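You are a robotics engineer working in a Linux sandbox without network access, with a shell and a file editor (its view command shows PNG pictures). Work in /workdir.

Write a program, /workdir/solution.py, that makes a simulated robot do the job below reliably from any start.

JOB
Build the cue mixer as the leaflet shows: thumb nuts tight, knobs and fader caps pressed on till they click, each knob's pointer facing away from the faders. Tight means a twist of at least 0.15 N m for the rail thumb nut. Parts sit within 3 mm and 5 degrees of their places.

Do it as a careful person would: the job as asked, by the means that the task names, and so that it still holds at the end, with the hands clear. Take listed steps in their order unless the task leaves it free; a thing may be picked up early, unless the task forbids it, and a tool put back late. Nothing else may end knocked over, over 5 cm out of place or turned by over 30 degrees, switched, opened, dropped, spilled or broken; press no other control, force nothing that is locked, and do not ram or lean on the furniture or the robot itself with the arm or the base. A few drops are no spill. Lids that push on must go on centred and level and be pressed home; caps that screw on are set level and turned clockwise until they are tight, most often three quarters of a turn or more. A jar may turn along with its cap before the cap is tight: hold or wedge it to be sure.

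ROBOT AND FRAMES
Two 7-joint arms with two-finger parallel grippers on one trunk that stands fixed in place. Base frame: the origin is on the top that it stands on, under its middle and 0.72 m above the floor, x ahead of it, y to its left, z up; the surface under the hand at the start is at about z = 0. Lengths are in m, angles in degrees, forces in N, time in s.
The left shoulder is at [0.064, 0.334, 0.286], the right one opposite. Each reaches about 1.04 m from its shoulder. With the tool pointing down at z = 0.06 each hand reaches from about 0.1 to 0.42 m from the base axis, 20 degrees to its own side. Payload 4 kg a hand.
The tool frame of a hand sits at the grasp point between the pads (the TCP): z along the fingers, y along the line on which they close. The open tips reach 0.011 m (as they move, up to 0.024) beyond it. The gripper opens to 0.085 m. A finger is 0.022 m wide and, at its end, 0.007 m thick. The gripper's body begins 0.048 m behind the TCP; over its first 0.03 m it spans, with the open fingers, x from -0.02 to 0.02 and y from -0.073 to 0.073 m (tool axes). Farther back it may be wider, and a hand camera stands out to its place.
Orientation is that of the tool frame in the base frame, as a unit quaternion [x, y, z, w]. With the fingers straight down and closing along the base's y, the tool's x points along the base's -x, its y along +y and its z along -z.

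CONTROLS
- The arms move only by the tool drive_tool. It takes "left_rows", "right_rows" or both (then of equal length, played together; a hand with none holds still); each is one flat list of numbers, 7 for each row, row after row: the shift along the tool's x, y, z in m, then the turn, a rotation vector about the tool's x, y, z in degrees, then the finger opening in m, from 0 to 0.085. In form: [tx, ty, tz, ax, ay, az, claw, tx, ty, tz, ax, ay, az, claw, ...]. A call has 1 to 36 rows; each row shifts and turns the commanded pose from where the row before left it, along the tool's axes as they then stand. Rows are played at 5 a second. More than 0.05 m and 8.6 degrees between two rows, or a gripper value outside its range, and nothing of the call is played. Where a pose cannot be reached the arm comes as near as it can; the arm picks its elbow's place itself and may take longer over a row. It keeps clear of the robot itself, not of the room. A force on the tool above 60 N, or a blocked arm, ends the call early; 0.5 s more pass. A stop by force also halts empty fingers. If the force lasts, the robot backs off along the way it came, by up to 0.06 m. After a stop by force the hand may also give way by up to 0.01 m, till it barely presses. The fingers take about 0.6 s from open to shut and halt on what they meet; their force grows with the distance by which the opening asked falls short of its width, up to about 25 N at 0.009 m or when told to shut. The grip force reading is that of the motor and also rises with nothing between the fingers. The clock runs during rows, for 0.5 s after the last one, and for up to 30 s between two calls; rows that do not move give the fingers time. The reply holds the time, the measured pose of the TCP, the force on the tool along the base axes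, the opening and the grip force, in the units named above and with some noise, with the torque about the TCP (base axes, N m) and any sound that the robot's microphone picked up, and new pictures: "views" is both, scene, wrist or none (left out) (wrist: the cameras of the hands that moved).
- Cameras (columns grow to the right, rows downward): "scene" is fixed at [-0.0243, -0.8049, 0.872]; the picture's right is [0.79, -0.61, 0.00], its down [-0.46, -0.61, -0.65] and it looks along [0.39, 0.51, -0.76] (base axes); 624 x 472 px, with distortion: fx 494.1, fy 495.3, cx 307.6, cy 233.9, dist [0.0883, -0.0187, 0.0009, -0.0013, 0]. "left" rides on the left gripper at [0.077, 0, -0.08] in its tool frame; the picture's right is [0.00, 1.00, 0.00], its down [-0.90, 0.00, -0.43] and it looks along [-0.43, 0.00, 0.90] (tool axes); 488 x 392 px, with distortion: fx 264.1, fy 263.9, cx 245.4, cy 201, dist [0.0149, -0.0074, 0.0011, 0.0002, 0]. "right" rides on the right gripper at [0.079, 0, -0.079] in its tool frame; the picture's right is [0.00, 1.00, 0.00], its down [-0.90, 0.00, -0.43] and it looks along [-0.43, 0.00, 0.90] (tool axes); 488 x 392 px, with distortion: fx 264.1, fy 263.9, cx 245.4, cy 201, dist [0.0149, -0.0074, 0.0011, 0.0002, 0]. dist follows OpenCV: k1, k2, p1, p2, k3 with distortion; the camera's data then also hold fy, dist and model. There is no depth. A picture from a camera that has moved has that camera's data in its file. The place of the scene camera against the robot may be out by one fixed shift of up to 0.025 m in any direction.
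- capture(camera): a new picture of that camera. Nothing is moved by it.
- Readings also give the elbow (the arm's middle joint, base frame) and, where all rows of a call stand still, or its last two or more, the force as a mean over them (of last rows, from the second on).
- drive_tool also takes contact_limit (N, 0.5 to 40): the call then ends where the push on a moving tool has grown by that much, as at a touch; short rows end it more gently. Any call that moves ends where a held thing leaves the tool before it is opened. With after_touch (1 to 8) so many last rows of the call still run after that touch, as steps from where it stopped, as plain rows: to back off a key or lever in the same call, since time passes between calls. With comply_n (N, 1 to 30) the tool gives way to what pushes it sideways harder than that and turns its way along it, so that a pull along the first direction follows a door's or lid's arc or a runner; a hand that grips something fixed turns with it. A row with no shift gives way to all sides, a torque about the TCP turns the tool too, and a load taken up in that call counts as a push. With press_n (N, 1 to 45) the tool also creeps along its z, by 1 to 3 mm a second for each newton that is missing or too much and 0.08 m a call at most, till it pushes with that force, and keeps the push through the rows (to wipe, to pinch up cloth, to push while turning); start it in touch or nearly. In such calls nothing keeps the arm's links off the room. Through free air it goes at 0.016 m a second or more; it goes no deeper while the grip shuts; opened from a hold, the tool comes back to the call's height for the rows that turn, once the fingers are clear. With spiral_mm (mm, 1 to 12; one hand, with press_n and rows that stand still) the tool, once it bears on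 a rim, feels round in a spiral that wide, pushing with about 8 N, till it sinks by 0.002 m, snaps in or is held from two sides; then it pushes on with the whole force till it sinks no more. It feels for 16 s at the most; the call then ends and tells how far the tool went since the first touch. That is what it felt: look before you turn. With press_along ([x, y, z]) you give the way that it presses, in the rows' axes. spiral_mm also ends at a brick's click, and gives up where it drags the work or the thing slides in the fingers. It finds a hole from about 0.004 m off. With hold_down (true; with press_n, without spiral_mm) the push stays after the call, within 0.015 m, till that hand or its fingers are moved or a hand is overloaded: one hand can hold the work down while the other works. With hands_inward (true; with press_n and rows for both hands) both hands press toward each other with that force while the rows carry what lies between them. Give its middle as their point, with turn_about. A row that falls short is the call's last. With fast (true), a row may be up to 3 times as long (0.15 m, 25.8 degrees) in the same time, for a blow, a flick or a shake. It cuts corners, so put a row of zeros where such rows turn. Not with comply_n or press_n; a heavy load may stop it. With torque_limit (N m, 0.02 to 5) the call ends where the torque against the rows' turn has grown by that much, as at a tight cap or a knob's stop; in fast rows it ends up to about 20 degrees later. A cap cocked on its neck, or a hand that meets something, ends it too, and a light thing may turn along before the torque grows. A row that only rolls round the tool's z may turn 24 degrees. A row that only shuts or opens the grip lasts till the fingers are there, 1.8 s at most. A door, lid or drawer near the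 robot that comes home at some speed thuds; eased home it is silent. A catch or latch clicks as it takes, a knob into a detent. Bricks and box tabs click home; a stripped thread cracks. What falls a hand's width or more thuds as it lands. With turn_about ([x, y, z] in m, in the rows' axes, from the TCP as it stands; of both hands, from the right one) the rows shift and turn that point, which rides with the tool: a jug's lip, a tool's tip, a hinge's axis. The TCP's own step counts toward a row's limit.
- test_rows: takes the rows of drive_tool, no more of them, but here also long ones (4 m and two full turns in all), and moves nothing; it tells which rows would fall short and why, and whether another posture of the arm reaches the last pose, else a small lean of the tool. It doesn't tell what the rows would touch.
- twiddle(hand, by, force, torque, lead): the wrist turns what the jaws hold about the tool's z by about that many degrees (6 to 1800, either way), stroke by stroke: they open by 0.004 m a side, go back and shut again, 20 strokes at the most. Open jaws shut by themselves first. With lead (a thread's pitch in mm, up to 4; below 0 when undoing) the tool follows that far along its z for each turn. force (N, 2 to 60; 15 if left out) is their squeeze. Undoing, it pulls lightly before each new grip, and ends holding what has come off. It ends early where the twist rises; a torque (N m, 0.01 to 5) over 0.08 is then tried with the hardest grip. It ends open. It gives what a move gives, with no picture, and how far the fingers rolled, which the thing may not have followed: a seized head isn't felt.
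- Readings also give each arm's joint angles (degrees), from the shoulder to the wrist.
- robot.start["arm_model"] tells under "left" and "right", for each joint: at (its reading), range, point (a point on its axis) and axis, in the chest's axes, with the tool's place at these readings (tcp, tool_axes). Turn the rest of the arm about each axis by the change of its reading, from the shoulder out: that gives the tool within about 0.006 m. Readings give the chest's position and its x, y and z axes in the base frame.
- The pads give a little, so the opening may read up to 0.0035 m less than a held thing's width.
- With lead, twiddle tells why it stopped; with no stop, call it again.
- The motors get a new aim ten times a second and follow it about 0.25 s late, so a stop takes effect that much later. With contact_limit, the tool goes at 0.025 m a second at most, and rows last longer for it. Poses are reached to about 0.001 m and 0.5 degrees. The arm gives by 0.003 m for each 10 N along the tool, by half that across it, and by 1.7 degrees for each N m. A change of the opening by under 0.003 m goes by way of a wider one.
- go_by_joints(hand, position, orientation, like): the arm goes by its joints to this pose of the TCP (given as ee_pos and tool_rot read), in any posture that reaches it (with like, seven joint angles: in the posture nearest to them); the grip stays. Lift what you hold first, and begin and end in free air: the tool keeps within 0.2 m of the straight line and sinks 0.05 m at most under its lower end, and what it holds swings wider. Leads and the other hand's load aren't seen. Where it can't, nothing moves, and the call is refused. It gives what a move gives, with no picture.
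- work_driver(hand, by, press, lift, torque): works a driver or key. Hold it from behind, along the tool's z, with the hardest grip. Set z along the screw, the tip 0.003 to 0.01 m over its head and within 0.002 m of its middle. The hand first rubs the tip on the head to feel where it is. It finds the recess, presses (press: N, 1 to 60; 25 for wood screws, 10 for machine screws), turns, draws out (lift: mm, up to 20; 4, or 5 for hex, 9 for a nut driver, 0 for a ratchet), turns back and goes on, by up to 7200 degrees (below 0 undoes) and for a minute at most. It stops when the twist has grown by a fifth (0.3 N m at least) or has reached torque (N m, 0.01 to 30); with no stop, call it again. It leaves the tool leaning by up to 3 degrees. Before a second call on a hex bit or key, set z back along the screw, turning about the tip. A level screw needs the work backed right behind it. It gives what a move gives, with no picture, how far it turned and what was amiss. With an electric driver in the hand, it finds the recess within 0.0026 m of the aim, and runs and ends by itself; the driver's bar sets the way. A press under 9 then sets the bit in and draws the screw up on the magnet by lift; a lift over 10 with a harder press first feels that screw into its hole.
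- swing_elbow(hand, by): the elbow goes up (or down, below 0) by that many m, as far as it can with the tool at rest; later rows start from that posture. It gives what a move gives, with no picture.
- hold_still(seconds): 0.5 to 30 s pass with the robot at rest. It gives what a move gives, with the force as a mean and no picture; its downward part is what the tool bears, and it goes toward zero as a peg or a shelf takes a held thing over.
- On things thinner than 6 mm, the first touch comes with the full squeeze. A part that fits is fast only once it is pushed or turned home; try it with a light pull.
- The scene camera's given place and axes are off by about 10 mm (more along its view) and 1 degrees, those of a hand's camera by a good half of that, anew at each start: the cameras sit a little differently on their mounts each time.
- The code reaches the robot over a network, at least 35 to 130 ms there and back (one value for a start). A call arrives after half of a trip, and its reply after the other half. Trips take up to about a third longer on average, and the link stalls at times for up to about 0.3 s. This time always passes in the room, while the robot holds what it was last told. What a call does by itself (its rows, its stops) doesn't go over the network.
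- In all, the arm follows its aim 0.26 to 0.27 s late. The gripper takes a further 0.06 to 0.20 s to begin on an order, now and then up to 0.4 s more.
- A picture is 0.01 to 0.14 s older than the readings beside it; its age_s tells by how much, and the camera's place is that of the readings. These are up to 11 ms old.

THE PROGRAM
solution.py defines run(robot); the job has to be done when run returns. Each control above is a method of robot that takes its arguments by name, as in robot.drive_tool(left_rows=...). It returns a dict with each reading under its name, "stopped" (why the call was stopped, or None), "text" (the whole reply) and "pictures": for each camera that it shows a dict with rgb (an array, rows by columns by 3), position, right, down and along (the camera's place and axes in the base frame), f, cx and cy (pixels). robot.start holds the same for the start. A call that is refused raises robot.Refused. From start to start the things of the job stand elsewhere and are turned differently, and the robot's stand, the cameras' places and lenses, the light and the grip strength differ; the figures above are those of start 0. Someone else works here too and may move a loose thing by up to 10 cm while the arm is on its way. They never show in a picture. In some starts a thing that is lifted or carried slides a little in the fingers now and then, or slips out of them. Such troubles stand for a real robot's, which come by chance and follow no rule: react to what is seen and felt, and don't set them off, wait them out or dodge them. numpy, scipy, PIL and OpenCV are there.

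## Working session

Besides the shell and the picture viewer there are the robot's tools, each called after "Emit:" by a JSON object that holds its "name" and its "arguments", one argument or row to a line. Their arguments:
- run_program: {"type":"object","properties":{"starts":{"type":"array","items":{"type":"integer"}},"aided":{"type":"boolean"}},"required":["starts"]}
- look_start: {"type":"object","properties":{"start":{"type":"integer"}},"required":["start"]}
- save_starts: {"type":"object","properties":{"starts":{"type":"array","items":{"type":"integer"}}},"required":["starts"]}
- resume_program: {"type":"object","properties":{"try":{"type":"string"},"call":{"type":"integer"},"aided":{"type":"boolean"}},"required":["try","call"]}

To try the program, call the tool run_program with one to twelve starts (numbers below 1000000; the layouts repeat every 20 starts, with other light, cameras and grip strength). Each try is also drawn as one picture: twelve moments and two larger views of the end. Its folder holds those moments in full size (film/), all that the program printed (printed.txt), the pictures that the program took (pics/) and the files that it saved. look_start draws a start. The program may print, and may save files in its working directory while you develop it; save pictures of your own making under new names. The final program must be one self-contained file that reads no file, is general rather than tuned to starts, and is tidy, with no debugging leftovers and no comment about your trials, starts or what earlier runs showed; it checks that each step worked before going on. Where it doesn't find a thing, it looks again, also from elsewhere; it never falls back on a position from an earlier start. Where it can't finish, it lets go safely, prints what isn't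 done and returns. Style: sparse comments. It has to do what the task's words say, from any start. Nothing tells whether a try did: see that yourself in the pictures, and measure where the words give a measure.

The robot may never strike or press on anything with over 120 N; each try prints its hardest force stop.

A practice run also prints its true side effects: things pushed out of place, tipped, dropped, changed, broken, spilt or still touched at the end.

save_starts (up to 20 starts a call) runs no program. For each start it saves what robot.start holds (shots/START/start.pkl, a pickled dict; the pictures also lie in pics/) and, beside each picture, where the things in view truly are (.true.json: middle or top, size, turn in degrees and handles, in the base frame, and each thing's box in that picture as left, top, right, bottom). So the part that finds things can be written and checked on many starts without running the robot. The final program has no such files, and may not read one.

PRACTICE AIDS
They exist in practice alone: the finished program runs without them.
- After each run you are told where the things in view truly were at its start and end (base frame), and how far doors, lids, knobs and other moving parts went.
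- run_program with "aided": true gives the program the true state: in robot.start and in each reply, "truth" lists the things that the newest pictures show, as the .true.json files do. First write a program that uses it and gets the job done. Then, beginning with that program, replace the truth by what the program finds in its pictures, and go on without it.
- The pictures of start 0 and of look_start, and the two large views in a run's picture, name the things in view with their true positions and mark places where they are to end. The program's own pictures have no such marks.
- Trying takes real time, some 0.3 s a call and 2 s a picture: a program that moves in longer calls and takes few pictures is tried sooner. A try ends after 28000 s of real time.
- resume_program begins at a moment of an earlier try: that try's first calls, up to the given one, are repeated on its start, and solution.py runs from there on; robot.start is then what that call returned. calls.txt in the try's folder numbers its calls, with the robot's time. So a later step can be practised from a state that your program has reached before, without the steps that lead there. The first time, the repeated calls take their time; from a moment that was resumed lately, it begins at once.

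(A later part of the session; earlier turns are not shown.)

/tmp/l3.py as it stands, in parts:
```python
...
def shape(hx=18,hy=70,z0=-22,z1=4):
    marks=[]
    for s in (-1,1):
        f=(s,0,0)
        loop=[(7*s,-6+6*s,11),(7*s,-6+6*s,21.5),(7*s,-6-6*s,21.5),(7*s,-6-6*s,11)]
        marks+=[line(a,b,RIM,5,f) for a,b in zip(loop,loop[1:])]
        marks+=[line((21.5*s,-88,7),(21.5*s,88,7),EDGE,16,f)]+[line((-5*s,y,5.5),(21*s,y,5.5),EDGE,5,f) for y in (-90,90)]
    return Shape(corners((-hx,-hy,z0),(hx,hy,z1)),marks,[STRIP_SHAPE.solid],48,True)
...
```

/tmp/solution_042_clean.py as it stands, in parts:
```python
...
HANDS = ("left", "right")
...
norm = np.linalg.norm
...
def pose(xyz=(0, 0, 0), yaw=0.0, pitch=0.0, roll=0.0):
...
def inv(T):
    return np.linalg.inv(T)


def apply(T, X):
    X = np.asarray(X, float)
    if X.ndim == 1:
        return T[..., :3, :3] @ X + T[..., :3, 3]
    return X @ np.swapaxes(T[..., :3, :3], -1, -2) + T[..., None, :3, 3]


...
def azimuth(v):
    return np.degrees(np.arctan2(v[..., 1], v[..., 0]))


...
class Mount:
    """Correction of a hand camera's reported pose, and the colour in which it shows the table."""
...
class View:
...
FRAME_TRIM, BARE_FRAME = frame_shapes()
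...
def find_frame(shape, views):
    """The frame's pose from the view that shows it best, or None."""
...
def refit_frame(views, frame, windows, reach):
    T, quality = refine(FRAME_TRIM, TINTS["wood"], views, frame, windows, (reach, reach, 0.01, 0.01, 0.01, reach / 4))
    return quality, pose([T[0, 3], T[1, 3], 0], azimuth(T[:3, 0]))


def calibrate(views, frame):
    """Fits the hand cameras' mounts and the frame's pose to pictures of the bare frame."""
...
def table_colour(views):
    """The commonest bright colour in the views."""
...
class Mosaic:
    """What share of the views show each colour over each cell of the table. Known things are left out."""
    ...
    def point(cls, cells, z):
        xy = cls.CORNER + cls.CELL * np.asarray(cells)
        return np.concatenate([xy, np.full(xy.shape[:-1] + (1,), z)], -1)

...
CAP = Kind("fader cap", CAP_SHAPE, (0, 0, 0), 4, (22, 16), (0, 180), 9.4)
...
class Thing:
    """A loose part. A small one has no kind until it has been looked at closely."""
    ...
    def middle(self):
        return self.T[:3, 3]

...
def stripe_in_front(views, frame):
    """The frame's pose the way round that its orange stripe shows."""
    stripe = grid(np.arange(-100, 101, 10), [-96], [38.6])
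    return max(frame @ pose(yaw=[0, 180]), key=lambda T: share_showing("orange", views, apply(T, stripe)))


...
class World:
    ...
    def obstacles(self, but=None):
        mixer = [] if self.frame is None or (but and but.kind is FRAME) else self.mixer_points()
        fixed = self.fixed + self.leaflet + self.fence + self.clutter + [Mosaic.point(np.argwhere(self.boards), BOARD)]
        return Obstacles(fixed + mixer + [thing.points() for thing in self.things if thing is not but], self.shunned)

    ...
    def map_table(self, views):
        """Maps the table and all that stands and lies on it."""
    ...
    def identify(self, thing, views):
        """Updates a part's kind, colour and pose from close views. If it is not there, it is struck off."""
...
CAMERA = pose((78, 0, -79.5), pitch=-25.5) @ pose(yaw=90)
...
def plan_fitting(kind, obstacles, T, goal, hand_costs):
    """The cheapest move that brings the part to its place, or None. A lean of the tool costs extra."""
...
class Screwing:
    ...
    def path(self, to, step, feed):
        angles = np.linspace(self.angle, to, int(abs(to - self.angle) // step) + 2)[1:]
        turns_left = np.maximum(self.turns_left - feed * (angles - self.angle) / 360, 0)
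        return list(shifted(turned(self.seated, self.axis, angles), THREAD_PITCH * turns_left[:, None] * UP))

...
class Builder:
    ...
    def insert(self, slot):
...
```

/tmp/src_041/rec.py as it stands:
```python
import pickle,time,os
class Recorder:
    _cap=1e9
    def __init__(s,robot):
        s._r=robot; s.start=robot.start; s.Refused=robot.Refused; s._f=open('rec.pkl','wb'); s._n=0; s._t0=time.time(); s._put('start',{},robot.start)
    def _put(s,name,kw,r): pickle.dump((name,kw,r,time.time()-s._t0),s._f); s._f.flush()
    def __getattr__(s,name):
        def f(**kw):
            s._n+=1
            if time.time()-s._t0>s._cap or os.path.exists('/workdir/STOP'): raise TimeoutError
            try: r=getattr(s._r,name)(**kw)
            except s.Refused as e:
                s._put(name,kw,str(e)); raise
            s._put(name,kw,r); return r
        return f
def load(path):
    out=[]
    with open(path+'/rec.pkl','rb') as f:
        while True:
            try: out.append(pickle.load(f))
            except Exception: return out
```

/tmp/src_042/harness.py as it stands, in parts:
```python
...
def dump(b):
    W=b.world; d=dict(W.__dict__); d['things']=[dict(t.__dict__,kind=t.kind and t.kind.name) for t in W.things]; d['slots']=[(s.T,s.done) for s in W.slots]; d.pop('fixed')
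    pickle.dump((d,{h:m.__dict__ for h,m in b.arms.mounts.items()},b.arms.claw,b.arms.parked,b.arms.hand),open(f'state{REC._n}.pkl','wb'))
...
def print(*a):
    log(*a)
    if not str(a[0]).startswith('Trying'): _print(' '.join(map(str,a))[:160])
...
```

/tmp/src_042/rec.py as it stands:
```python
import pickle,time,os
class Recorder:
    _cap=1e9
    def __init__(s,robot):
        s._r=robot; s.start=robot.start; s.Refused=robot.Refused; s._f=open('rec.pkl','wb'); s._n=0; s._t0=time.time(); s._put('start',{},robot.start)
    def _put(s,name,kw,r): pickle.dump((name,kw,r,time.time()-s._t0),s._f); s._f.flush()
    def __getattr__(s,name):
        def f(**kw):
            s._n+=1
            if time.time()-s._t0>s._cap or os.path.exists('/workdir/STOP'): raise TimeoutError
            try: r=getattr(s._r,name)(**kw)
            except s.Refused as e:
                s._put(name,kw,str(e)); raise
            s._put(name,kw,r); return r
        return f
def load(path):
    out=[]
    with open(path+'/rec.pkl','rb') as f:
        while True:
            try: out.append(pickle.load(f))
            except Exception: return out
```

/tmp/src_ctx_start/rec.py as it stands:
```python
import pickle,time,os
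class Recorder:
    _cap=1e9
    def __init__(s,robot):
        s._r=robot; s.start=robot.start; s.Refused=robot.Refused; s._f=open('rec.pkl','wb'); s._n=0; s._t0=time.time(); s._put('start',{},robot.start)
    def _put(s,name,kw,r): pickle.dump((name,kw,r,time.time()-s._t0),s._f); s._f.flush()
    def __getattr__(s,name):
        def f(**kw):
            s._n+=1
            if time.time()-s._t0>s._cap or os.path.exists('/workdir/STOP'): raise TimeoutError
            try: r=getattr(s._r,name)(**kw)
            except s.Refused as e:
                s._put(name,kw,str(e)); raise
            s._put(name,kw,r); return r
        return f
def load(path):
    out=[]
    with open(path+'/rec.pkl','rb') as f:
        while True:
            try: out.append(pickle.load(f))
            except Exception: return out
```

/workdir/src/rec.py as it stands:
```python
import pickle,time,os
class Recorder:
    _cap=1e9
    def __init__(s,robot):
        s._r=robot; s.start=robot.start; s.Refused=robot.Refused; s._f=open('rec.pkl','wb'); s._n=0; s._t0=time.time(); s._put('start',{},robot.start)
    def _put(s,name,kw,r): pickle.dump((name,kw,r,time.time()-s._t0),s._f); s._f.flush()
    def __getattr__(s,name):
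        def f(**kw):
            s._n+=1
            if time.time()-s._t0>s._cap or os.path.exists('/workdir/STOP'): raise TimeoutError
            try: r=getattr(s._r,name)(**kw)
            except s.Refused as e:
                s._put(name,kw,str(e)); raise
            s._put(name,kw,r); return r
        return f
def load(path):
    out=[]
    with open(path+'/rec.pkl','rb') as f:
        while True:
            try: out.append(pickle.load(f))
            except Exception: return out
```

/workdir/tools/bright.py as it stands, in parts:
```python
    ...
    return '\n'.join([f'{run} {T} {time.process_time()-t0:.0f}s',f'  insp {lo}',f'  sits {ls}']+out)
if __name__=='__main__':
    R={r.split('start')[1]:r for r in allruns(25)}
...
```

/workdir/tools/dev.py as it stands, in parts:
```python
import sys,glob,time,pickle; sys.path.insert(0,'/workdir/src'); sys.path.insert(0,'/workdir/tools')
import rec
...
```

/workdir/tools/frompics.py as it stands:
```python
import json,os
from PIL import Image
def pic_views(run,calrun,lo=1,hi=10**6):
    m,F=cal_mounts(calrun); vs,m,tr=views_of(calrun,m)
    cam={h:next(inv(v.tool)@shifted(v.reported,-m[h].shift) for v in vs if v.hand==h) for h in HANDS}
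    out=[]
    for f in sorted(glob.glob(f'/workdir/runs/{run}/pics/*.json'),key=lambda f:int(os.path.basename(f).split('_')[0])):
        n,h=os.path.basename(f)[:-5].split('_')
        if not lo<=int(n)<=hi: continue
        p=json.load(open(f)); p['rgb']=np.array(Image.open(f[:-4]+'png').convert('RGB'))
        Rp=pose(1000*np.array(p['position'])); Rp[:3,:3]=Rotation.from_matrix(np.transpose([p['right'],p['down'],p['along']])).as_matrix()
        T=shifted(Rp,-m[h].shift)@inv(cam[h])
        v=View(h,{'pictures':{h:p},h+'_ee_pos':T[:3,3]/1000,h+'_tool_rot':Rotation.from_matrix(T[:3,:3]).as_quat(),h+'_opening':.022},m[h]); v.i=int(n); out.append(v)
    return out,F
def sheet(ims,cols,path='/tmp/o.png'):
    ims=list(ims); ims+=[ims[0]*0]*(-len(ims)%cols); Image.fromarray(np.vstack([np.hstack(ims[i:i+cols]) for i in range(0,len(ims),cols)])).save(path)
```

```bash
cd /workdir && cat src/d_plan.py | sed -n '60,341p'
```

```text
def reach_cost(hand, T, rise):
    room = np.minimum(slack(hand, T), slack(hand, above(T, rise)))
    return np.where(room > 0, np.maximum(0, 1 - room / 15), np.inf)


def finger_room(obstacles, T, rise, width, gaps):
    """The first of the openings that fits at T and on the way down to it, and a cost for tightness."""
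    for gap in gaps:
        room = obstacles.clearance(T, width + gap, width)
        if room > 0.9:
            higher = min(obstacles.clearance(above(T, r), width + gap) for r in (5, rise / 2, rise))
            if higher > 0.9:
                failures = sum(np.maximum(0, 1.5 - turn_between(T, U @ pose(yaw=[0, 180])) / 24) @ [1, 0.5]
                               for U in obstacles.shunned if norm(T[:3, 3] - U[:3, 3]) < 50)
                return width + gap, 0.12 * (gaps[0] - gap) + 0.3 * max(0, 6.5 - higher) + 2 * failures
    return None, np.inf


def cheapest(kind, obstacles, T, options, accept=lambda target: True, patience=150):
    """The cheapest of (cost, hand, grip, width, target) that the fingers have room for."""
    best, at_pick, accepted = None, {}, {}
    for cost, hand, G, width, target in sorted(options, key=lambda option: option[0]):
        if patience <= 0 or cost > (best.cost - 0.1 if best else 1e9):
            break
        if G.tobytes() not in at_pick:
            at_pick[G.tobytes()] = finger_room(obstacles, T @ G, rise_to_carry(kind, T), width, (12, 8, 4.5))
        opening, tight = at_pick[G.tobytes()]
        if opening and accepted.get(target.tobytes(), True):
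            patience -= 1
            release, tight_after = finger_room(obstacles, target @ G, rise_to_carry(kind, target), width, (8, 4.5))
            cost += tight + tight_after
            if release and (not best or cost < best.cost):
                accepted[target.tobytes()] = bool(accept(target))
                if accepted[target.tobytes()]:
                    best = Move(hand, G, width, opening, target, release, cost)
                else:
                    patience -= 8
    return best


def plan_fitting(kind, obstacles, T, goal, hand_costs):
    """The cheapest move that brings the part to its place, or None. A lean of the tool costs extra."""
    best = None
    for lean, extra in [(0, 0), (8, 2.5), (15, 3.5), (22, 4.5), (30, 6), (38, 9)]:
        if best and best.cost < extra + 1.5:
            break
        G, width, cost = grips(kind, T[2, :3], UP, np.unique([-lean, lean]))
        if kind is KNOB:
            cost = cost + 1.5 * G[:, 1, 1] ** 2 - 0.3 * G[:, 1, 0]
        options = []
        for hand, target in itertools.product(HANDS, goal @ pose(yaw=kind.spins)) if len(G) else ():
            roll = joints(hand, target @ G)[:, 6]
            total = (cost + extra + hand_costs[hand] + reach_cost(hand, T @ G, rise_to_carry(kind, T))
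                     + reach_cost(hand, target @ G, rise_to_carry(kind, target))
                     + abs(roll - joints(hand, T @ G)[:, 6]) / 400 + abs(roll) / 600)
            if kind is NUT:
                stroke = 50 if lean < 30 else 25
                total += sum(reach_cost(hand, target @ pose(yaw=yaw) @ G, 10) for yaw in (-stroke, stroke))
            options += [(total[i], hand, G[i], width[i], target) for i in np.flatnonzero(total < (best.cost if best else np.inf))]
        move = cheapest(kind, obstacles, T, options)
        if move and not (best and best.cost < move.cost):
            best = move
    return best


def turned(T, axis, angle):
    """T turned clockwise about an upright axis."""
    return pose(axis, -np.asarray(angle, float)) @ shifted(T, -axis)


def stroke_range(hand, T, axis, obstacles, opening):
    """How far the tool can turn back and on about an upright axis."""
    ends = []
    for way in (-6, 6):
        angle = 0
        while abs(angle) < 126:
            now, then = turned(T, axis, [angle, angle + way])
            if (min(slack(hand, then), slack(hand, shifted(then, 7 * UP))) < 0 or obstacles.clearance(then, opening) < 1
                    or abs(joints(hand, then) - joints(hand, now)).max() > 20):
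                break
            angle += way
        ends.append(angle)
    return ends


def working_place(world):
    """The frame's pose, shifted a little if it leaves the hands no room beside an arm's base."""
    frame = Thing(FRAME, "wood", world.frame)
    body, others = frame.points(), world.obstacles(frame)

    def gap(by):
        return min(norm((body + by - SHOULDER[hand])[:, :2], axis=1).min() for hand in HANDS)

    def merit(by):
        way = np.concatenate([body + share * by for share in (0.5, 0.75, 1)])
        return (min(gap(by), 124) - norm(by) / 4 - 6 * max(0, 8 - others.distance(way)) + min(others.distance(body + by), 15)
                - 4000 * world.boards[Mosaic.cell(way)].mean())

    shifts = [by for radius in (30, 45, 60, 75) for by in ring(0 * UP, radius)]
    return frame.T if gap(0) > 118 else shifted(frame.T, max(shifts + [0 * UP], key=merit))


def free_spots(world, thing):
    """Places on the table and the boards for the part, with costs that keep it in the open and away from the edges."""
    room = world.free_room(thing)[::6, ::6]
    spots, room = Mosaic.point(6 * np.argwhere(room > 22), 0), room[room > 22]
    spots[:, 2] = BOARD * world.boards[Mosaic.cell(spots)]
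    outlying = world.outlying(spots)
    cost = np.maximum(0, thing.kind.shape.radius + 45 - room) / 20 + np.maximum(0, outlying + 80) / 100
    return spots[outlying < 40], cost[outlying < 40]


def resting_poses(kind, up, spots):
    """The part on each spot of the table with that one of its directions up, in twelve turns."""
    R = nudged(np.eye(4), np.r_[0, 0, 0, unit(np.cross(up + [1e-6, 0, 0], UP)) * angle_between(up, UP)])
    height = -(kind.shape.solid @ up).min()
    return (pose((spots + height * UP)[:, None], np.arange(0, 360, 30.0)) @ R).reshape(-1, 4, 4)


class Regrasp:
    """Plans moves that leave a part on the table, more upright or within better reach of its goal."""

    def __init__(self, world, thing, goal, hand_costs):
        self.kind, self.T, self.goal, self.hand_costs = thing.kind, thing.T, goal, hand_costs
        self.obstacles = world.obstacles(thing)
        spots, onward = free_spots(world, thing)
        carry = norm(spots - thing.middle, axis=1)
        reach = [hand_costs[hand] + 2 * upright_cost(hand, spots + 40 * UP, 90) for hand in HANDS
                 if goal is None or np.isfinite(upright_cost(hand, goal[:3, 3] + 20 * UP, 30))]
        onward += abs(carry - 90) / 250 + np.min(reach + [np.full(len(spots), 4.0)], 0)
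        onward += 3 * (carry < 80) if goal is None else norm(spots - goal[:3, 3], axis=1) / 400
        best = np.argsort(onward)
        best = np.r_[best[:30], best[30:130:2], best[130::5]]
        self.spots, self.onward = spots[best], np.repeat(onward[best], 12)

    def tipping_grips(self, up, rest):
        G, width, cost = grips(self.kind, up, rest, np.arange(-180, 180, 6))
        return G, width, cost + sum((angle_between(G[:, :3, 2], -way) / 55) ** 4 for way in (up, rest))

    def picks(self, hand, T, G, width, cost):
        """The grips that the hand has the reach and room for, best first, as index and cost."""
        rise = rise_to_carry(self.kind, T)
        total = cost + self.hand_costs[hand] + reach_cost(hand, T @ G, rise) if len(G) else []
        for i in np.argsort(total)[:600]:
            if np.isfinite(total[i]) and finger_room(self.obstacles, T @ G[i], rise, width[i], (4.5,))[0]:
                yield i, total[i]

    def can_pick(self, T, holds):
        return any(any(self.picks(hand, T, *holds)) for hand in HANDS)

    def move_to(self, rest, holds, accept, sequel=None):
        """The cheapest move that leaves the part with rest up. One of the grips in sequel has to be possible then."""
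        kind, (G, width, _) = self.kind, holds
        if not len(self.spots) or not self.can_pick(self.T, holds):
            return None
        targets, later, options = resting_poses(kind, rest, self.spots), self.onward, []
        if sequel:
            next_costs = [cost + reach_cost(hand, targets @ grip, CARRY_HEIGHT)
                          for hand in HANDS for grip, _, cost in zip(*sequel)]
            later = later + np.min(next_costs + [np.full(len(targets), np.inf)], 0)
        for hand in HANDS:
            tried = []
            for i, cost in self.picks(hand, self.T, *holds):
                if all(turn_between(G[i], G[j]) > 5 for j in tried):
                    turn = abs(joints(hand, targets @ G[i]) - joints(hand, self.T @ G[i])).max(1)
                    each = cost + later + turn / 150 + 2 * reach_cost(hand, targets @ G[i], CARRY_HEIGHT)
                    options += [(each[j], hand, G[i], width[i], targets[j]) for j in np.flatnonzero(np.isfinite(each))]
                    tried.append(i)
                if len(tried) == 12:
                    break

        def helps(target):
            if self.obstacles.distance(apply(target, kind.shape.solid)) < 8:
                return False
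            margins = [shifted(target, by) for by in ring(0 * UP, 6, 3)] if sequel else []
            return all(self.can_pick(T, sequel) for T in margins) and accept(target)

        return cheapest(kind, self.obstacles, self.T, options, helps, 4000)

    def sides(self, up):
        """The directions of the part that can be up as it lies on its side, the nearest first."""
        if self.kind.round:
            return list(heading(azimuth(up) + np.arange(0, 360, 15 if up[2] < -0.9 else 360)))
        return sorted(heading(np.arange(0, 360, 180 if self.kind is STRIP else 90)), key=lambda side: -side @ up)

    def sequel(self, up):
        """The plain grips for the next step toward standing, with that side up; None for a part that stands."""
        if up[2] > 0.7:
            return None
        after = UP if up[2] > -0.7 else self.sides(up)[0]
        G, width, cost = self.tipping_grips(up, after)
        level = np.flatnonzero(abs(G[:, :3, 1] @ up) + abs(G[:, :3, 1] @ after) < 0.1)
        best = level[np.unique(G[level, :3, :3].round(2), axis=0, return_index=True)[1]]
        return G[best], width[best], cost[best]

    def plan(self):
        kind, up = self.kind, self.T[2, :3]

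        def can_be_fitted(T):
            return self.goal is None or plan_fitting(kind, self.obstacles, T, self.goal, self.hand_costs)

        def is_elsewhere(T):
            return norm((T - self.T)[:3, 3]) > 40 or turn_between(T, self.T) > 20

        rests = [UP] * int(up[2] < 0.98) + self.sides(up) * int(up[2] < 0.7) + [-UP] * int(up[2] < -0.7)
        for rest, accept in [(UP, can_be_fitted)] + [(rest, is_elsewhere) for rest in rests]:
            move = self.move_to(rest, self.tipping_grips(up, rest), accept, self.sequel(rest))
            if move:
                return move
        for sequel in (self.sequel(up), None) if kind.small else ():
            move = self.move_to(up, rough_grips(kind, self.T), is_elsewhere, sequel)
            if move:
                move.square = False
                return move
        return None


def upright_cost(hand, at, rise):
    return reach_cost(hand, downward(at, azimuth(at - SHOULDER[hand])), rise)


def plan_route(hand, start, goal, obstacles, opening, load=None):
    """Poses to go to by the joints, one after the other, the last being the goal; or None."""
    here, between = tool_at(hand, start), tool_at(hand, (start + joints(hand, goal)) / 2)

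    def raised(T, up, out):
        return shifted(T, up * UP + out * heading(azimuth(T[:3, 3] - SHOULDER[hand])))

    def room_at(T):
        room = obstacles.clearance(T, opening)
        if load is not None:
            room = min(room, obstacles.distance(apply(T, load)), apply(T, load)[:, 2].min() - BOARD)
        return room

    routes = [[]]
    for up, out in [(30, 0), (80, 0), (40, -100), (40, 100), (160, 0), (140, -150), (100, 180), (260, -100), (240, -250)]:
        routes += [[raised(between, up, out)], [raised(here, up, out), raised(goal, up, out)]]
    for ahead, up, out in itertools.product((70, 140), (30, 120), (-30, -90)):
        detour = [shifted(raised(T, up, out), [ahead, 0, 0]) for T in (here, between)]
        routes += [detour[1:], detour]
    need = min(12.0, room_at(here) - 1.5, room_at(goal) - 1.5)
    best = (min(need - 2, 2.0), None)
    for route in routes:
        if any(slack(hand, T) < 0 for T in route):
            continue
        room, ends = np.inf, [start] + [joints(hand, T) for T in route + [goal]]
        for a, b in zip(ends, ends[1:]):
            count = int(abs(b - a) @ [0.4, 0.3, 0.1, 0.2, 0.1, 0.15, 0.08]) + 3
            for T in tool_at(hand, np.linspace(a, b, count)[1:]):
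                room = min(room, room_at(T))
                if room <= best[0]:
                    break
        if room >= need:
            return route + [goal]
        if room > best[0]:
            best = (room, route + [goal])
    return best[1]


def short_hops(hand, a, b):
    """Joint angles from after a up to b, so close together that the robot makes no detour between them."""
    X = tool_at(hand, np.linspace(a, b, 9))[:, :3, 3]
    if norm(X - np.linspace(X[0], X[-1], 9), axis=1).max() < 165 and X[[0, -1], 2].min() - X[:, 2].min() < 35:
        return [b]
    return short_hops(hand, a, (a + b) / 2) + short_hops(hand, (a + b) / 2, b)


def viewpoints(hand, X, distance, slant):
    """Tool poses from which the hand's camera has the points X in view and does not shade them, with costs."""
    target = X.mean(0)
    bearing, yaw, lean, tilt, far = grid(np.arange(0, 360, 20), np.arange(0, 360, 30), [5, 25, 42],
                                         [0.5 * slant, slant, 1.4 * slant], [1, 1.3, 1.7]).T
    sight = np.sin(np.radians(tilt))[:, None] * heading(bearing) + np.cos(np.radians(tilt))[:, None] * UP
    T = downward(target + distance * far[:, None] * sight, bearing + yaw, lean) @ pose(-CAMERA[:3, 3])
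    Y = apply(inv(T @ CAMERA), X)
    x, y = np.moveaxis(Y[..., :2] / np.maximum(Y[..., 2:], 1), -1, 0)
    cut_off = ((abs(x) > 0.84) | (y < -0.66) | (y > np.where(abs(x) > 0.35, 0.25, 0.08))).mean(1)
    shade = sum(np.maximum(0, 1 - angle_between(apply(T, z * UP) - target, UP) / 40) for z in (0, -80, -200))
    cost = 3 * (far - 1) + abs(tilt - slant) / 15 + 0.8 * shade + 8 * cut_off
    keep = (cut_off < 0.3) & (slack(hand, T) > 2) & (apply(T, 24 * UP)[:, 2] > 62)
    return T[keep], sight[keep], cost[keep]
```

```bash
cd /workdir && cat > /tmp/v43.py <<'E'
import sys; sys.path.insert(0,'/workdir/tools')
from dev import *
exec(open('/workdir/tools/frompics.py').read())
def pics(s):
    out=[]
    for f in sorted(glob.glob(f'/workdir/runs/043_start{s}/pics/*.json'),key=lambda f:int(os.path.basename(f).split('_')[0])):
        n,h=os.path.basename(f)[:-5].split('_'); p=json.load(open(f))
        if h!='scene':
            e=1000*np.array(p['position']); d=np.array(p['along'])-.3*np.array(p['down']); out.append((int(n),h,e,e-d*e[2]/d[2],f[:-4]+'png'))
    return out
def im(x):
    a=np.array(Image.open(x[4]).convert('RGB')); cv2.putText(a,x[4].split('start')[1],(3,18),0,.6,(255,0,255),2); return a
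if __name__=='__main__':
    P=pics(148); print(' '.join(f'{n}{h[0]}({t[0]:.0f},{t[1]:.0f}|{e[2]:.0f})' for n,h,e,t,f in P[55:125]))
    Q=pics(144); print(' '.join(f'{n}{h[0]}({t[0]:.0f},{t[1]:.0f}|{e[2]:.0f})' for n,h,e,t,f in Q[-45:]))
    low=[x for x in Q[-45:] if x[2][2]<260]
    sheet([im(x) for x in low[-4:]],4)
E
python3 /tmp/v43.py; awk '{print $1,$2,$4}' runs/043_start148/calls.txt | sed -n '2,3p'
```

```text
223l(392,-152|280) 230l(364,398|170) 239r(450,-71|218) 241r(431,-153|278) 243r(550,44|278) 251r(361,232|168) 257r(319,351|265) 260r(287,422|284) 263r(158,289|456) 267r(219,267|182) 269r(146,71|182) 271r(50,169|182) 282r(217,457|180) 486l(248,502|238) 488l(278,314|238) 491l(182,476|289) 493l(235,553|404) 495l(289,265|404) 497l(316,332|368) 499l(204,233|404) 501l(377,269|184) 503l(452,65|184) 505l(517,218|184) 519r(208,458|180) 527r(318,351|265) 530r(288,423|283) 532r(159,287|456) 536r(210,459|181) 678l(281,-126|183) 680l(315,-319|183) 683l(146,-220|184) 694r(224,274|158) 758r(279,81|182) 760r(130,-45|182) 762r(97,135|182) 774l(466,410|173) 822l(732,141|192) 824l(821,39|192) 826l(608,69|192) 831l(-30,-191|465) 833l(131,-90|465) 835l(403,-96|465) 837l(351,110|466) 839l(606,300|465) 841l(449,423|466) 843l(440,697|465) 845l(255,759|465) 848r(254,-761|463) 850r(440,-701|464) 852r(447,-422|464) 854r(607,-299|464) 856r(350,-110|464) 858r(405,97|464) 860r(131,89|464) 862r(-30,190|464) 868l(704,0|192) 870l(805,-37|192) 873l(565,-49|244) 875l(305,275|335) 877l(317,163|457) 879l(249,302|359) 881l(338,211|335) 883l(560,313|184) 885l(394,453|183) 887l(543,452|184) 889l(579,244|183) 891l(398,140|183) 893l(545,71|184) 895l(226,-61|184) 897l(160,-216|183)
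1594l(377,755|465) 1596l(427,485|465) 1598l(605,386|465) 1600l(381,159|465) 1602l(464,-37|466) 1604l(193,-74|466) 1606l(50,-197|465) 1615r(416,122|183) 1617r(199,122|182) 1619r(314,26|182) 1621r(136,193|464) 1623r(254,46|463) 1625r(517,-29|464) 1627r(401,-212|463) 1629r(590,-470|464) 1631r(399,-538|464) 1633r(305,-798|464) 1635r(111,-798|464) 1638l(113,799|465) 1640l(308,797|466) 1642l(401,539|466) 1644l(589,470|465) 1646l(403,212|465) 1648l(517,30|465) 1650l(256,-49|466) 1652l(134,-192|465) 1661r(416,123|182) 1663r(199,122|182) 1665r(314,27|182) 1668r(-32,192|464) 1670r(130,89|464) 1672r(403,97|464) 1674r(350,-111|463) 1676r(606,-301|464) 1678r(448,-423|464) 1680r(439,-697|464) 1682r(252,-761|464) 1685l(254,762|466) 1687l(440,699|465) 1689l(449,423|466) 1691l(607,300|465) 1693l(350,110|466) 1695l(402,-95|465) 1697l(128,-89|465) 1699l(-29,-191|465)
2 3.1 drive_tool
3 11.6 go_by_joints
```

View /tmp/o.png

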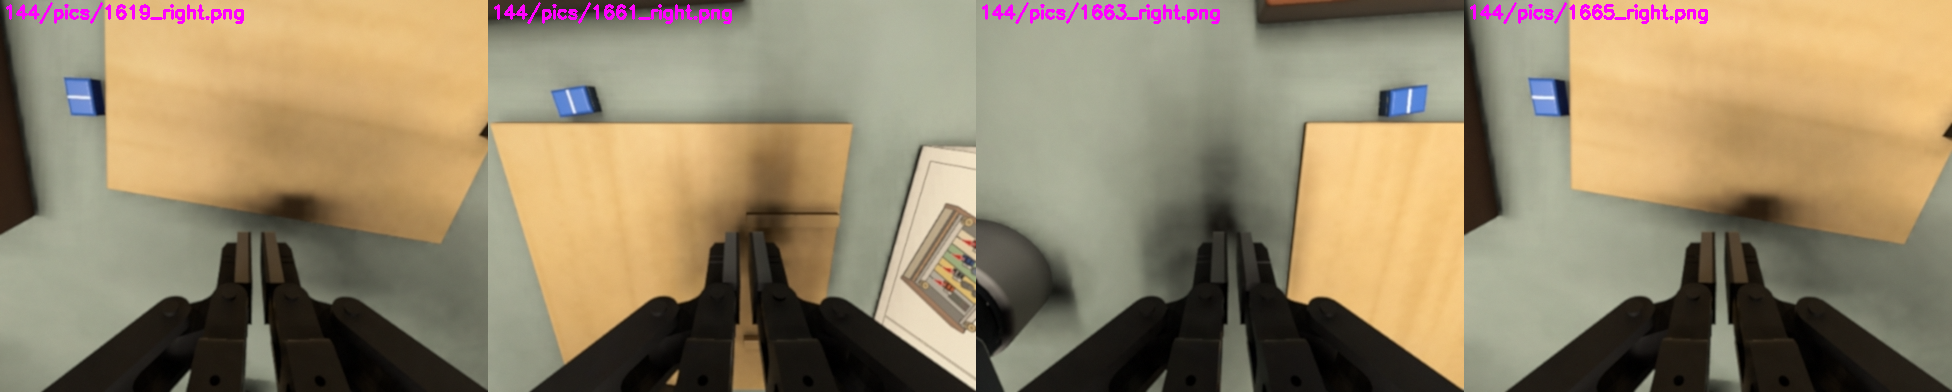

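View /workdir/runs/043_start148/film.png

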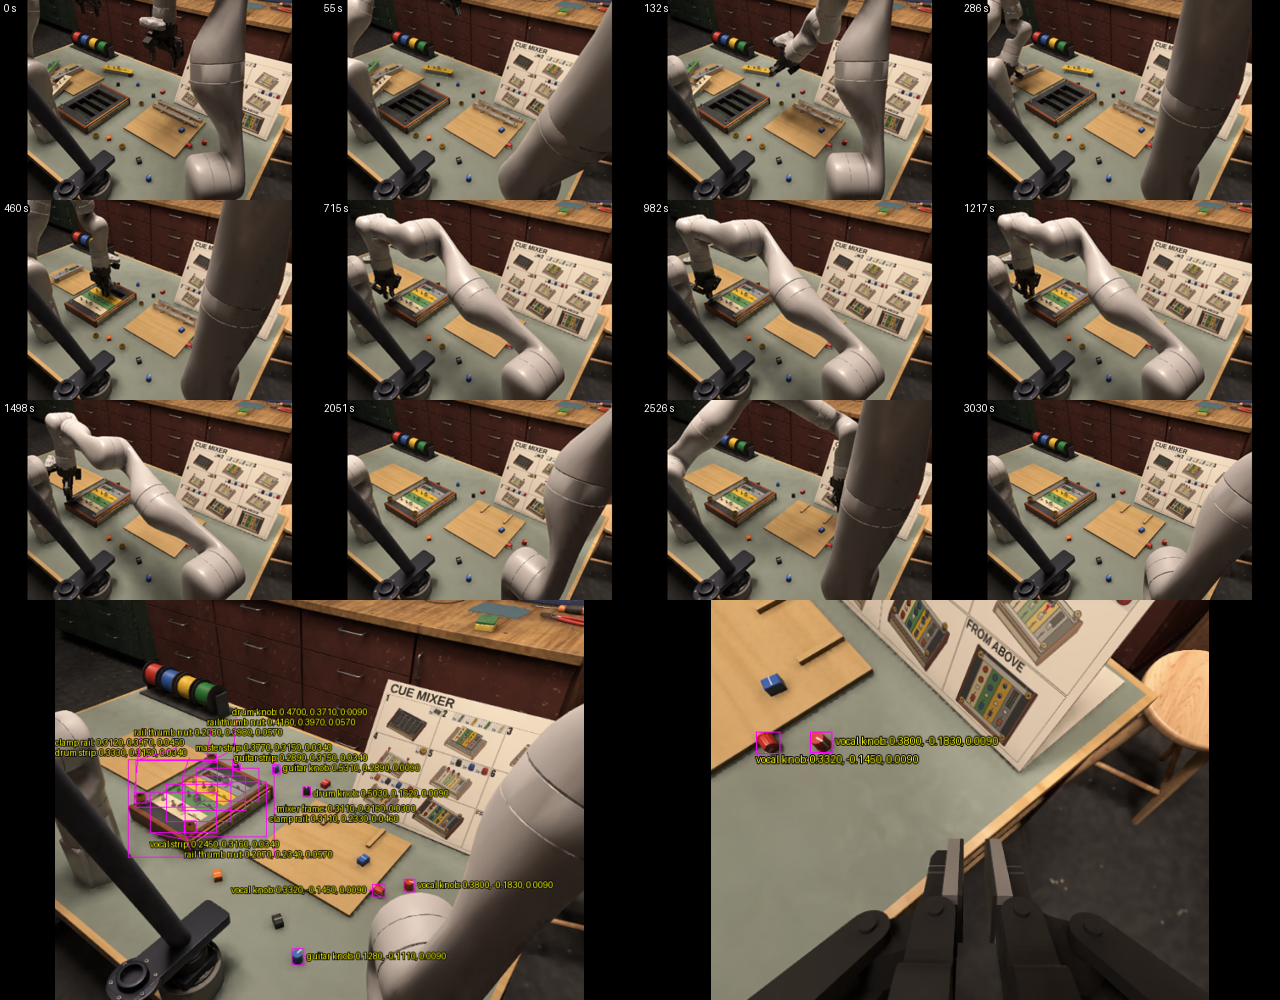

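```bash
cd /workdir && cat > /tmp/v43b.py <<'E'
exec(open('/tmp/v43.py').read().split("if __name__")[0])
P={x[0]:x for x in pics(148)}
ims=[im(P[n]) for n in (269,282,486,519,536)]
for f in sorted(glob.glob('/workdir/runs/043_start148/film/*'))[5:8]:
    a=np.array(Image.open(f).convert('RGB')); h,w=a.shape[:2]; ims.append(cv2.resize(a[int(.3*h):int(.75*h),:int(.42*w)],(488,392),interpolation=cv2.INTER_CUBIC))
sheet(ims,4)
E
python3 /tmp/v43b.py &
cat > /tmp/v43c.py <<'E'
exec(open('/tmp/v43.py').read().split("if __name__")[0])
s=sys.argv[1]
def load(s,sel,m):
    out=[]
    for n,h,e,t,f in pics(s):
        if not sel(n): continue
        p=json.load(open(f[:-3]+'json')); p['rgb']=np.array(Image.open(f).convert('RGB'))
        Rp=pose(1000*np.array(p['position'])); Rp[:3,:3]=Rotation.from_matrix(np.transpose([p['right'],p['down'],p['along']])).as_matrix(); T=Rp@inv(CAMERA)
        v=View(h,{'pictures':{h:p},h+'_ee_pos':T[:3,3]/1000,h+'_tool_rot':Rotation.from_matrix(T[:3,:3]).as_quat(),h+'_opening':.004},m[h]); v.i=n; out.append(v)
    return out
m={h:Mount() for h in HANDS}; V=load(s,lambda n:0<n<80,m); O=[v for v in V[:16] if v.eye[2]>440]; Cl=V[len(O):len(O)+10]
F=find_frame(BARE_FRAME,O)
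for h in m: m[h].table_colour=table_colour([v for v in O if v.hand==h])
F=calibrate(O,stripe_in_front(O,calibrate(O,F))); F=calibrate(O+Cl,F); W=World(); W.frame=F; W.map_table(O); print(len(O),F[:2,3],azimuth(F[:3,0]),{h:(m[h].offset,m[h].shift) for h in m})
if s=='144':
    t=Thing(None,'blue',pose([305,138,9])); t=min(W.things,key=lambda u:norm(u.middle-t.middle)); W.things=[t]; print(W.identify(t,load(s,lambda n:1660<n<1666,m)),t.middle,azimuth(t.T[:3,0]))
    X=Mosaic.point(np.argwhere(W.boards),9); print('board max y',X[(abs(X[:,0]-t.middle[0])<10)&(X[:,1]<250),1].max(),'clutter',norm((W.clutter[0]-t.middle)[:,:2],axis=1).min())
    for x in W.slots[:17]: x.done=True
    pickle.dump((W.boards,W.clutter,W.leaflet,W.fence,W.table,W.top,F,t.T),open('/tmp/w144.pkl','wb'))
    g=F@W.slots[17].T; c=dict(left=0,right=0); print(plan_fitting(CAP,W.obstacles(t),t.T,g,c),plan_fitting(CAP,W.obstacles(t),g,g,c))
else:
    F0=pose([311,316,0],0)
    for a,b in ((256,264),(526,533)):
        q,G=refit_frame(load(s,lambda n:a<n<b,m),F0,(5,3,2,1.5,1.5),20); print(a,q,G[:2,3],azimuth(G[:3,0]),apply(G,np.array([-104,82,0.])))
    t=Thing(None,'brass',pose([152,177,9])); W.things=[t]; print(W.identify(t,load(s,lambda n:266<n<272,m)),t.middle,t.T[2,2])
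E
python3 /tmp/v43c.py 144 > /tmp/a144.txt 2>&1 & python3 /tmp/v43c.py 148; wait; cat /tmp/a144.txt; sed -n '262,300p' runs/043_start148/calls.txt | awk '{printf "%s:%s%s ",$1,$2,substr($4,1,1)}'; echo; sed -n '455,482p' runs/043_start148/calls.txt | awk '{printf "%s:%s%s ",$1,$2,substr($4,1,1)}'; echo; cat src/e_arms.py | sed -n '12,125p'
```

```text
16 [266.23 316.63] -0.7799715019030572 {'left': (array([-4.14, -7.05, -0.83,  0.07,  0.14, -0.5 ]), array([-0., -0.,  0.])), 'right': (array([-2.61,  1.5 ,  0.31,  0.33, -1.1 , -0.04]), array([-0., -0., -0.]))}
256 0.8062186737133376 [311.76 315.52] -0.4495341226765903 [208.4  398.33   0.  ]
526 0.8144947674908389 [311.89 315.64] -0.6102555198599601 [208.77 398.74   0.  ]
True [151.52 177.81   7.5 ] 1.0
16 [309.71 312.33] -86.87691141427938 {'left': (array([ 1.12, -0.88, -9.2 ,  0.42, -0.34, -0.48]), array([-0.,  0., -0.])), 'right': (array([-3.82,  0.08, -8.33, -0.52, -0.12, -0.09]), array([ 0., -0.,  0.]))}
True [310.57 136.38   7.  ] 97.87010649691373
board max y 124.0 clutter 587.373720980081
<dev.Move object at 0x7f0cde04a660> <dev.Move object at 0x7f0cde127d90>
262:727.2d 263:730.0d 264:731.3d 265:733.5d 266:736.2d 267:737.4d 268:739.8d 269:742.5d 270:743.8d 271:746.0d 272:748.8d 273:750.1d 274:752.7d 275:755.5d 276:756.8d 277:759.1d 278:762.0d 279:763.3d 280:765.6d 281:768.2d 282:769.5d 283:771.8d 284:774.4d 285:775.9d 286:778.2d 287:780.9d 288:782.3d 289:784.6d 290:787.3d 291:788.6d 292:791.0d 293:793.8d 294:795.1d 295:797.3d 296:800.0d 297:801.3d 298:803.5d 299:806.2d 300:807.4d 
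455:1195.9g 456:1199.9g 457:1203.9g 458:1205.3g 459:1209.2d 460:1210.2d 461:1212.3d 462:1215.2g 463:1216.2d 464:1217.5d 465:1218.3d 466:1219.2d 467:1220.9d 468:1226.5d 469:1228.0d 470:1231.5d 471:1232.3d 472:1238.8g 473:1239.7d 474:1245.0g 475:1250.8g 476:1251.6d 477:1255.6g 478:1256.5d 479:1258.9g 480:1260.8g 481:1262.1d 482:1263.0d 

class Refusal(Setback):
    """The robot did not take a call."""


class Arms:
    def __init__(self, robot, world):
        self.robot, self.world, self.reply = robot, world, robot.start
        self.mounts = {hand: Mount() for hand in HANDS}
        self.aim = {hand: tool_reading(robot.start, hand) for hand in HANDS}
        self.claw = {hand: 85.0 for hand in HANDS}
        self.parked = set()
        self.hand = HANDS[0]
        self.held = self.move = self.came_from = None

    @property
    def tool(self):
        return tool_reading(self.reply, self.hand)

    @property
    def opening(self):
        return 1000 * self.reply[self.hand + "_opening"]

    def angles(self, hand):
        return np.array(self.reply[hand + "_joint angles"])

    def call(self, control, **arguments):
        self.came_from, was_open = apply(self.tool, 20 * UP), self.opening
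        try:
            self.reply = getattr(self.robot, control)(**arguments)
        except self.robot.Refused as refusal:
            raise Refusal(f"{control} was refused: {refusal}") from None
        self.world.hear(str(self.reply.get("heard")), min(self.came_from, apply(self.tool, 20 * UP), key=lambda at: at[2]))
        shut_on_air = was_open - self.opening > 2.5 and self.opening < self.claw[self.hand] + 1
        if self.held and ("left the tool" in self.reply["text"] or shut_on_air or self.opening < 5):
            self.aim[self.hand] = self.tool
            raise Slipped(f"the {self.held.kind.name} slipped out")
        return self.reply

    def play(self, path, claw=None, **options):
        """Plays one row for each pose, with one opening for all or one for each. Tells whether the tool got there."""
        hand = self.hand
        claws = np.broadcast_to(self.claw[hand] if claw is None else claw, len(path))
        if len(path) > 36:
            return self.play(path[:36], claws[:36], **options) and self.play(path[36:], claws[36:], **options)
        steps = inv(np.array([self.aim[hand], *path[:-1]])) @ np.array(path)
        rows = np.c_[steps[:, :3, 3] / 1000, Rotation.from_matrix(steps[:, :3, :3]).as_rotvec(degrees=True), claws / 1000]
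        self.claw[hand] = float(claws[-1])
        reply = self.call("drive_tool", **{hand + "_rows": rows.round(7).ravel().tolist()}, **options)
        self.aim[hand] = path[-1]
        if "press_n" in options or reply["stopped"] or "is now the measured" in reply["text"]:
            self.aim[hand] = self.tool
        return not reply["stopped"] and norm(self.tool[:3, 3] - path[-1][:3, 3]) < 4

    def drive(self, T, step=25.0, **options):
        return self.play(straight(self.aim[self.hand], T, step), **options)

    def stay(self, rows=1, **options):
        return self.play([self.aim[self.hand]] * rows, **options)

    def fingers(self, opening):
        if abs(self.claw[self.hand] - opening) > 1:
            self.stay(claw=opening)

    def press(self, force, rows, **options):
        return self.stay(rows, press_n=force, press_along=(-self.tool[2, :3]).tolist(), **options)

    def hop(self, T, angles):
        """Goes to a pose by the joints or, if that is refused, the same way by rows."""
        hand = self.hand
        try:
            self.call("go_by_joints", hand=hand, position=(T[:3, 3] / 1000).tolist(),
                      orientation=Rotation.from_matrix(T[:3, :3]).as_quat().tolist(), like=angles.tolist())
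        except Refusal:
            stops = [self.aim[hand], *tool_at(hand, np.linspace(self.angles(hand), angles, 7)[1:-1]), T]
            self.play([step for A, B in zip(stops, stops[1:]) for step in straight(A, B, 20)])
        arrived = not self.reply["stopped"] and norm(self.tool[:3, 3] - T[:3, 3]) < 5 and turn_between(self.tool, T) < 3
        self.aim[hand] = T if arrived else self.tool
        if not arrived:
            reason = self.reply["stopped"]
            self.drive(shifted(self.tool, 50 * UP), 10)
            raise Setback(f"the arm fell short: {reason}")

    def travel(self, T, obstacles=None):
        load = apply(inv(self.move.grip), self.held.kind.shape.solid[::5]) if self.held else None
        route = plan_route(self.hand, self.angles(self.hand), T, obstacles or self.world.obstacles(self.held),
                           self.opening, load)
        if route is None:
            raise Setback("no clear way for the arm")
        self.parked.discard(self.hand)
        for stop in route:
            *between, last = short_hops(self.hand, self.angles(self.hand), joints(self.hand, stop))
            for angles in between:
                self.hop(tool_at(self.hand, angles), angles)
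            self.hop(stop, last)

    def hover(self, T, rise):
        """Goes to a place over T, a higher one if need be."""
        try:
            self.travel(above(T, rise))
        except Slipped:
            raise
        except Setback:
            if slack(self.hand, above(T, rise + 50)) < 0:
                raise
            self.travel(above(T, rise + 50))

    def use(self, hand):
        """Makes this the working hand, with the other one out of its way."""
        for other in set(HANDS) - {hand} - self.parked:
            self.park(other)
        self.hand = hand

    def park(self, hand):
```

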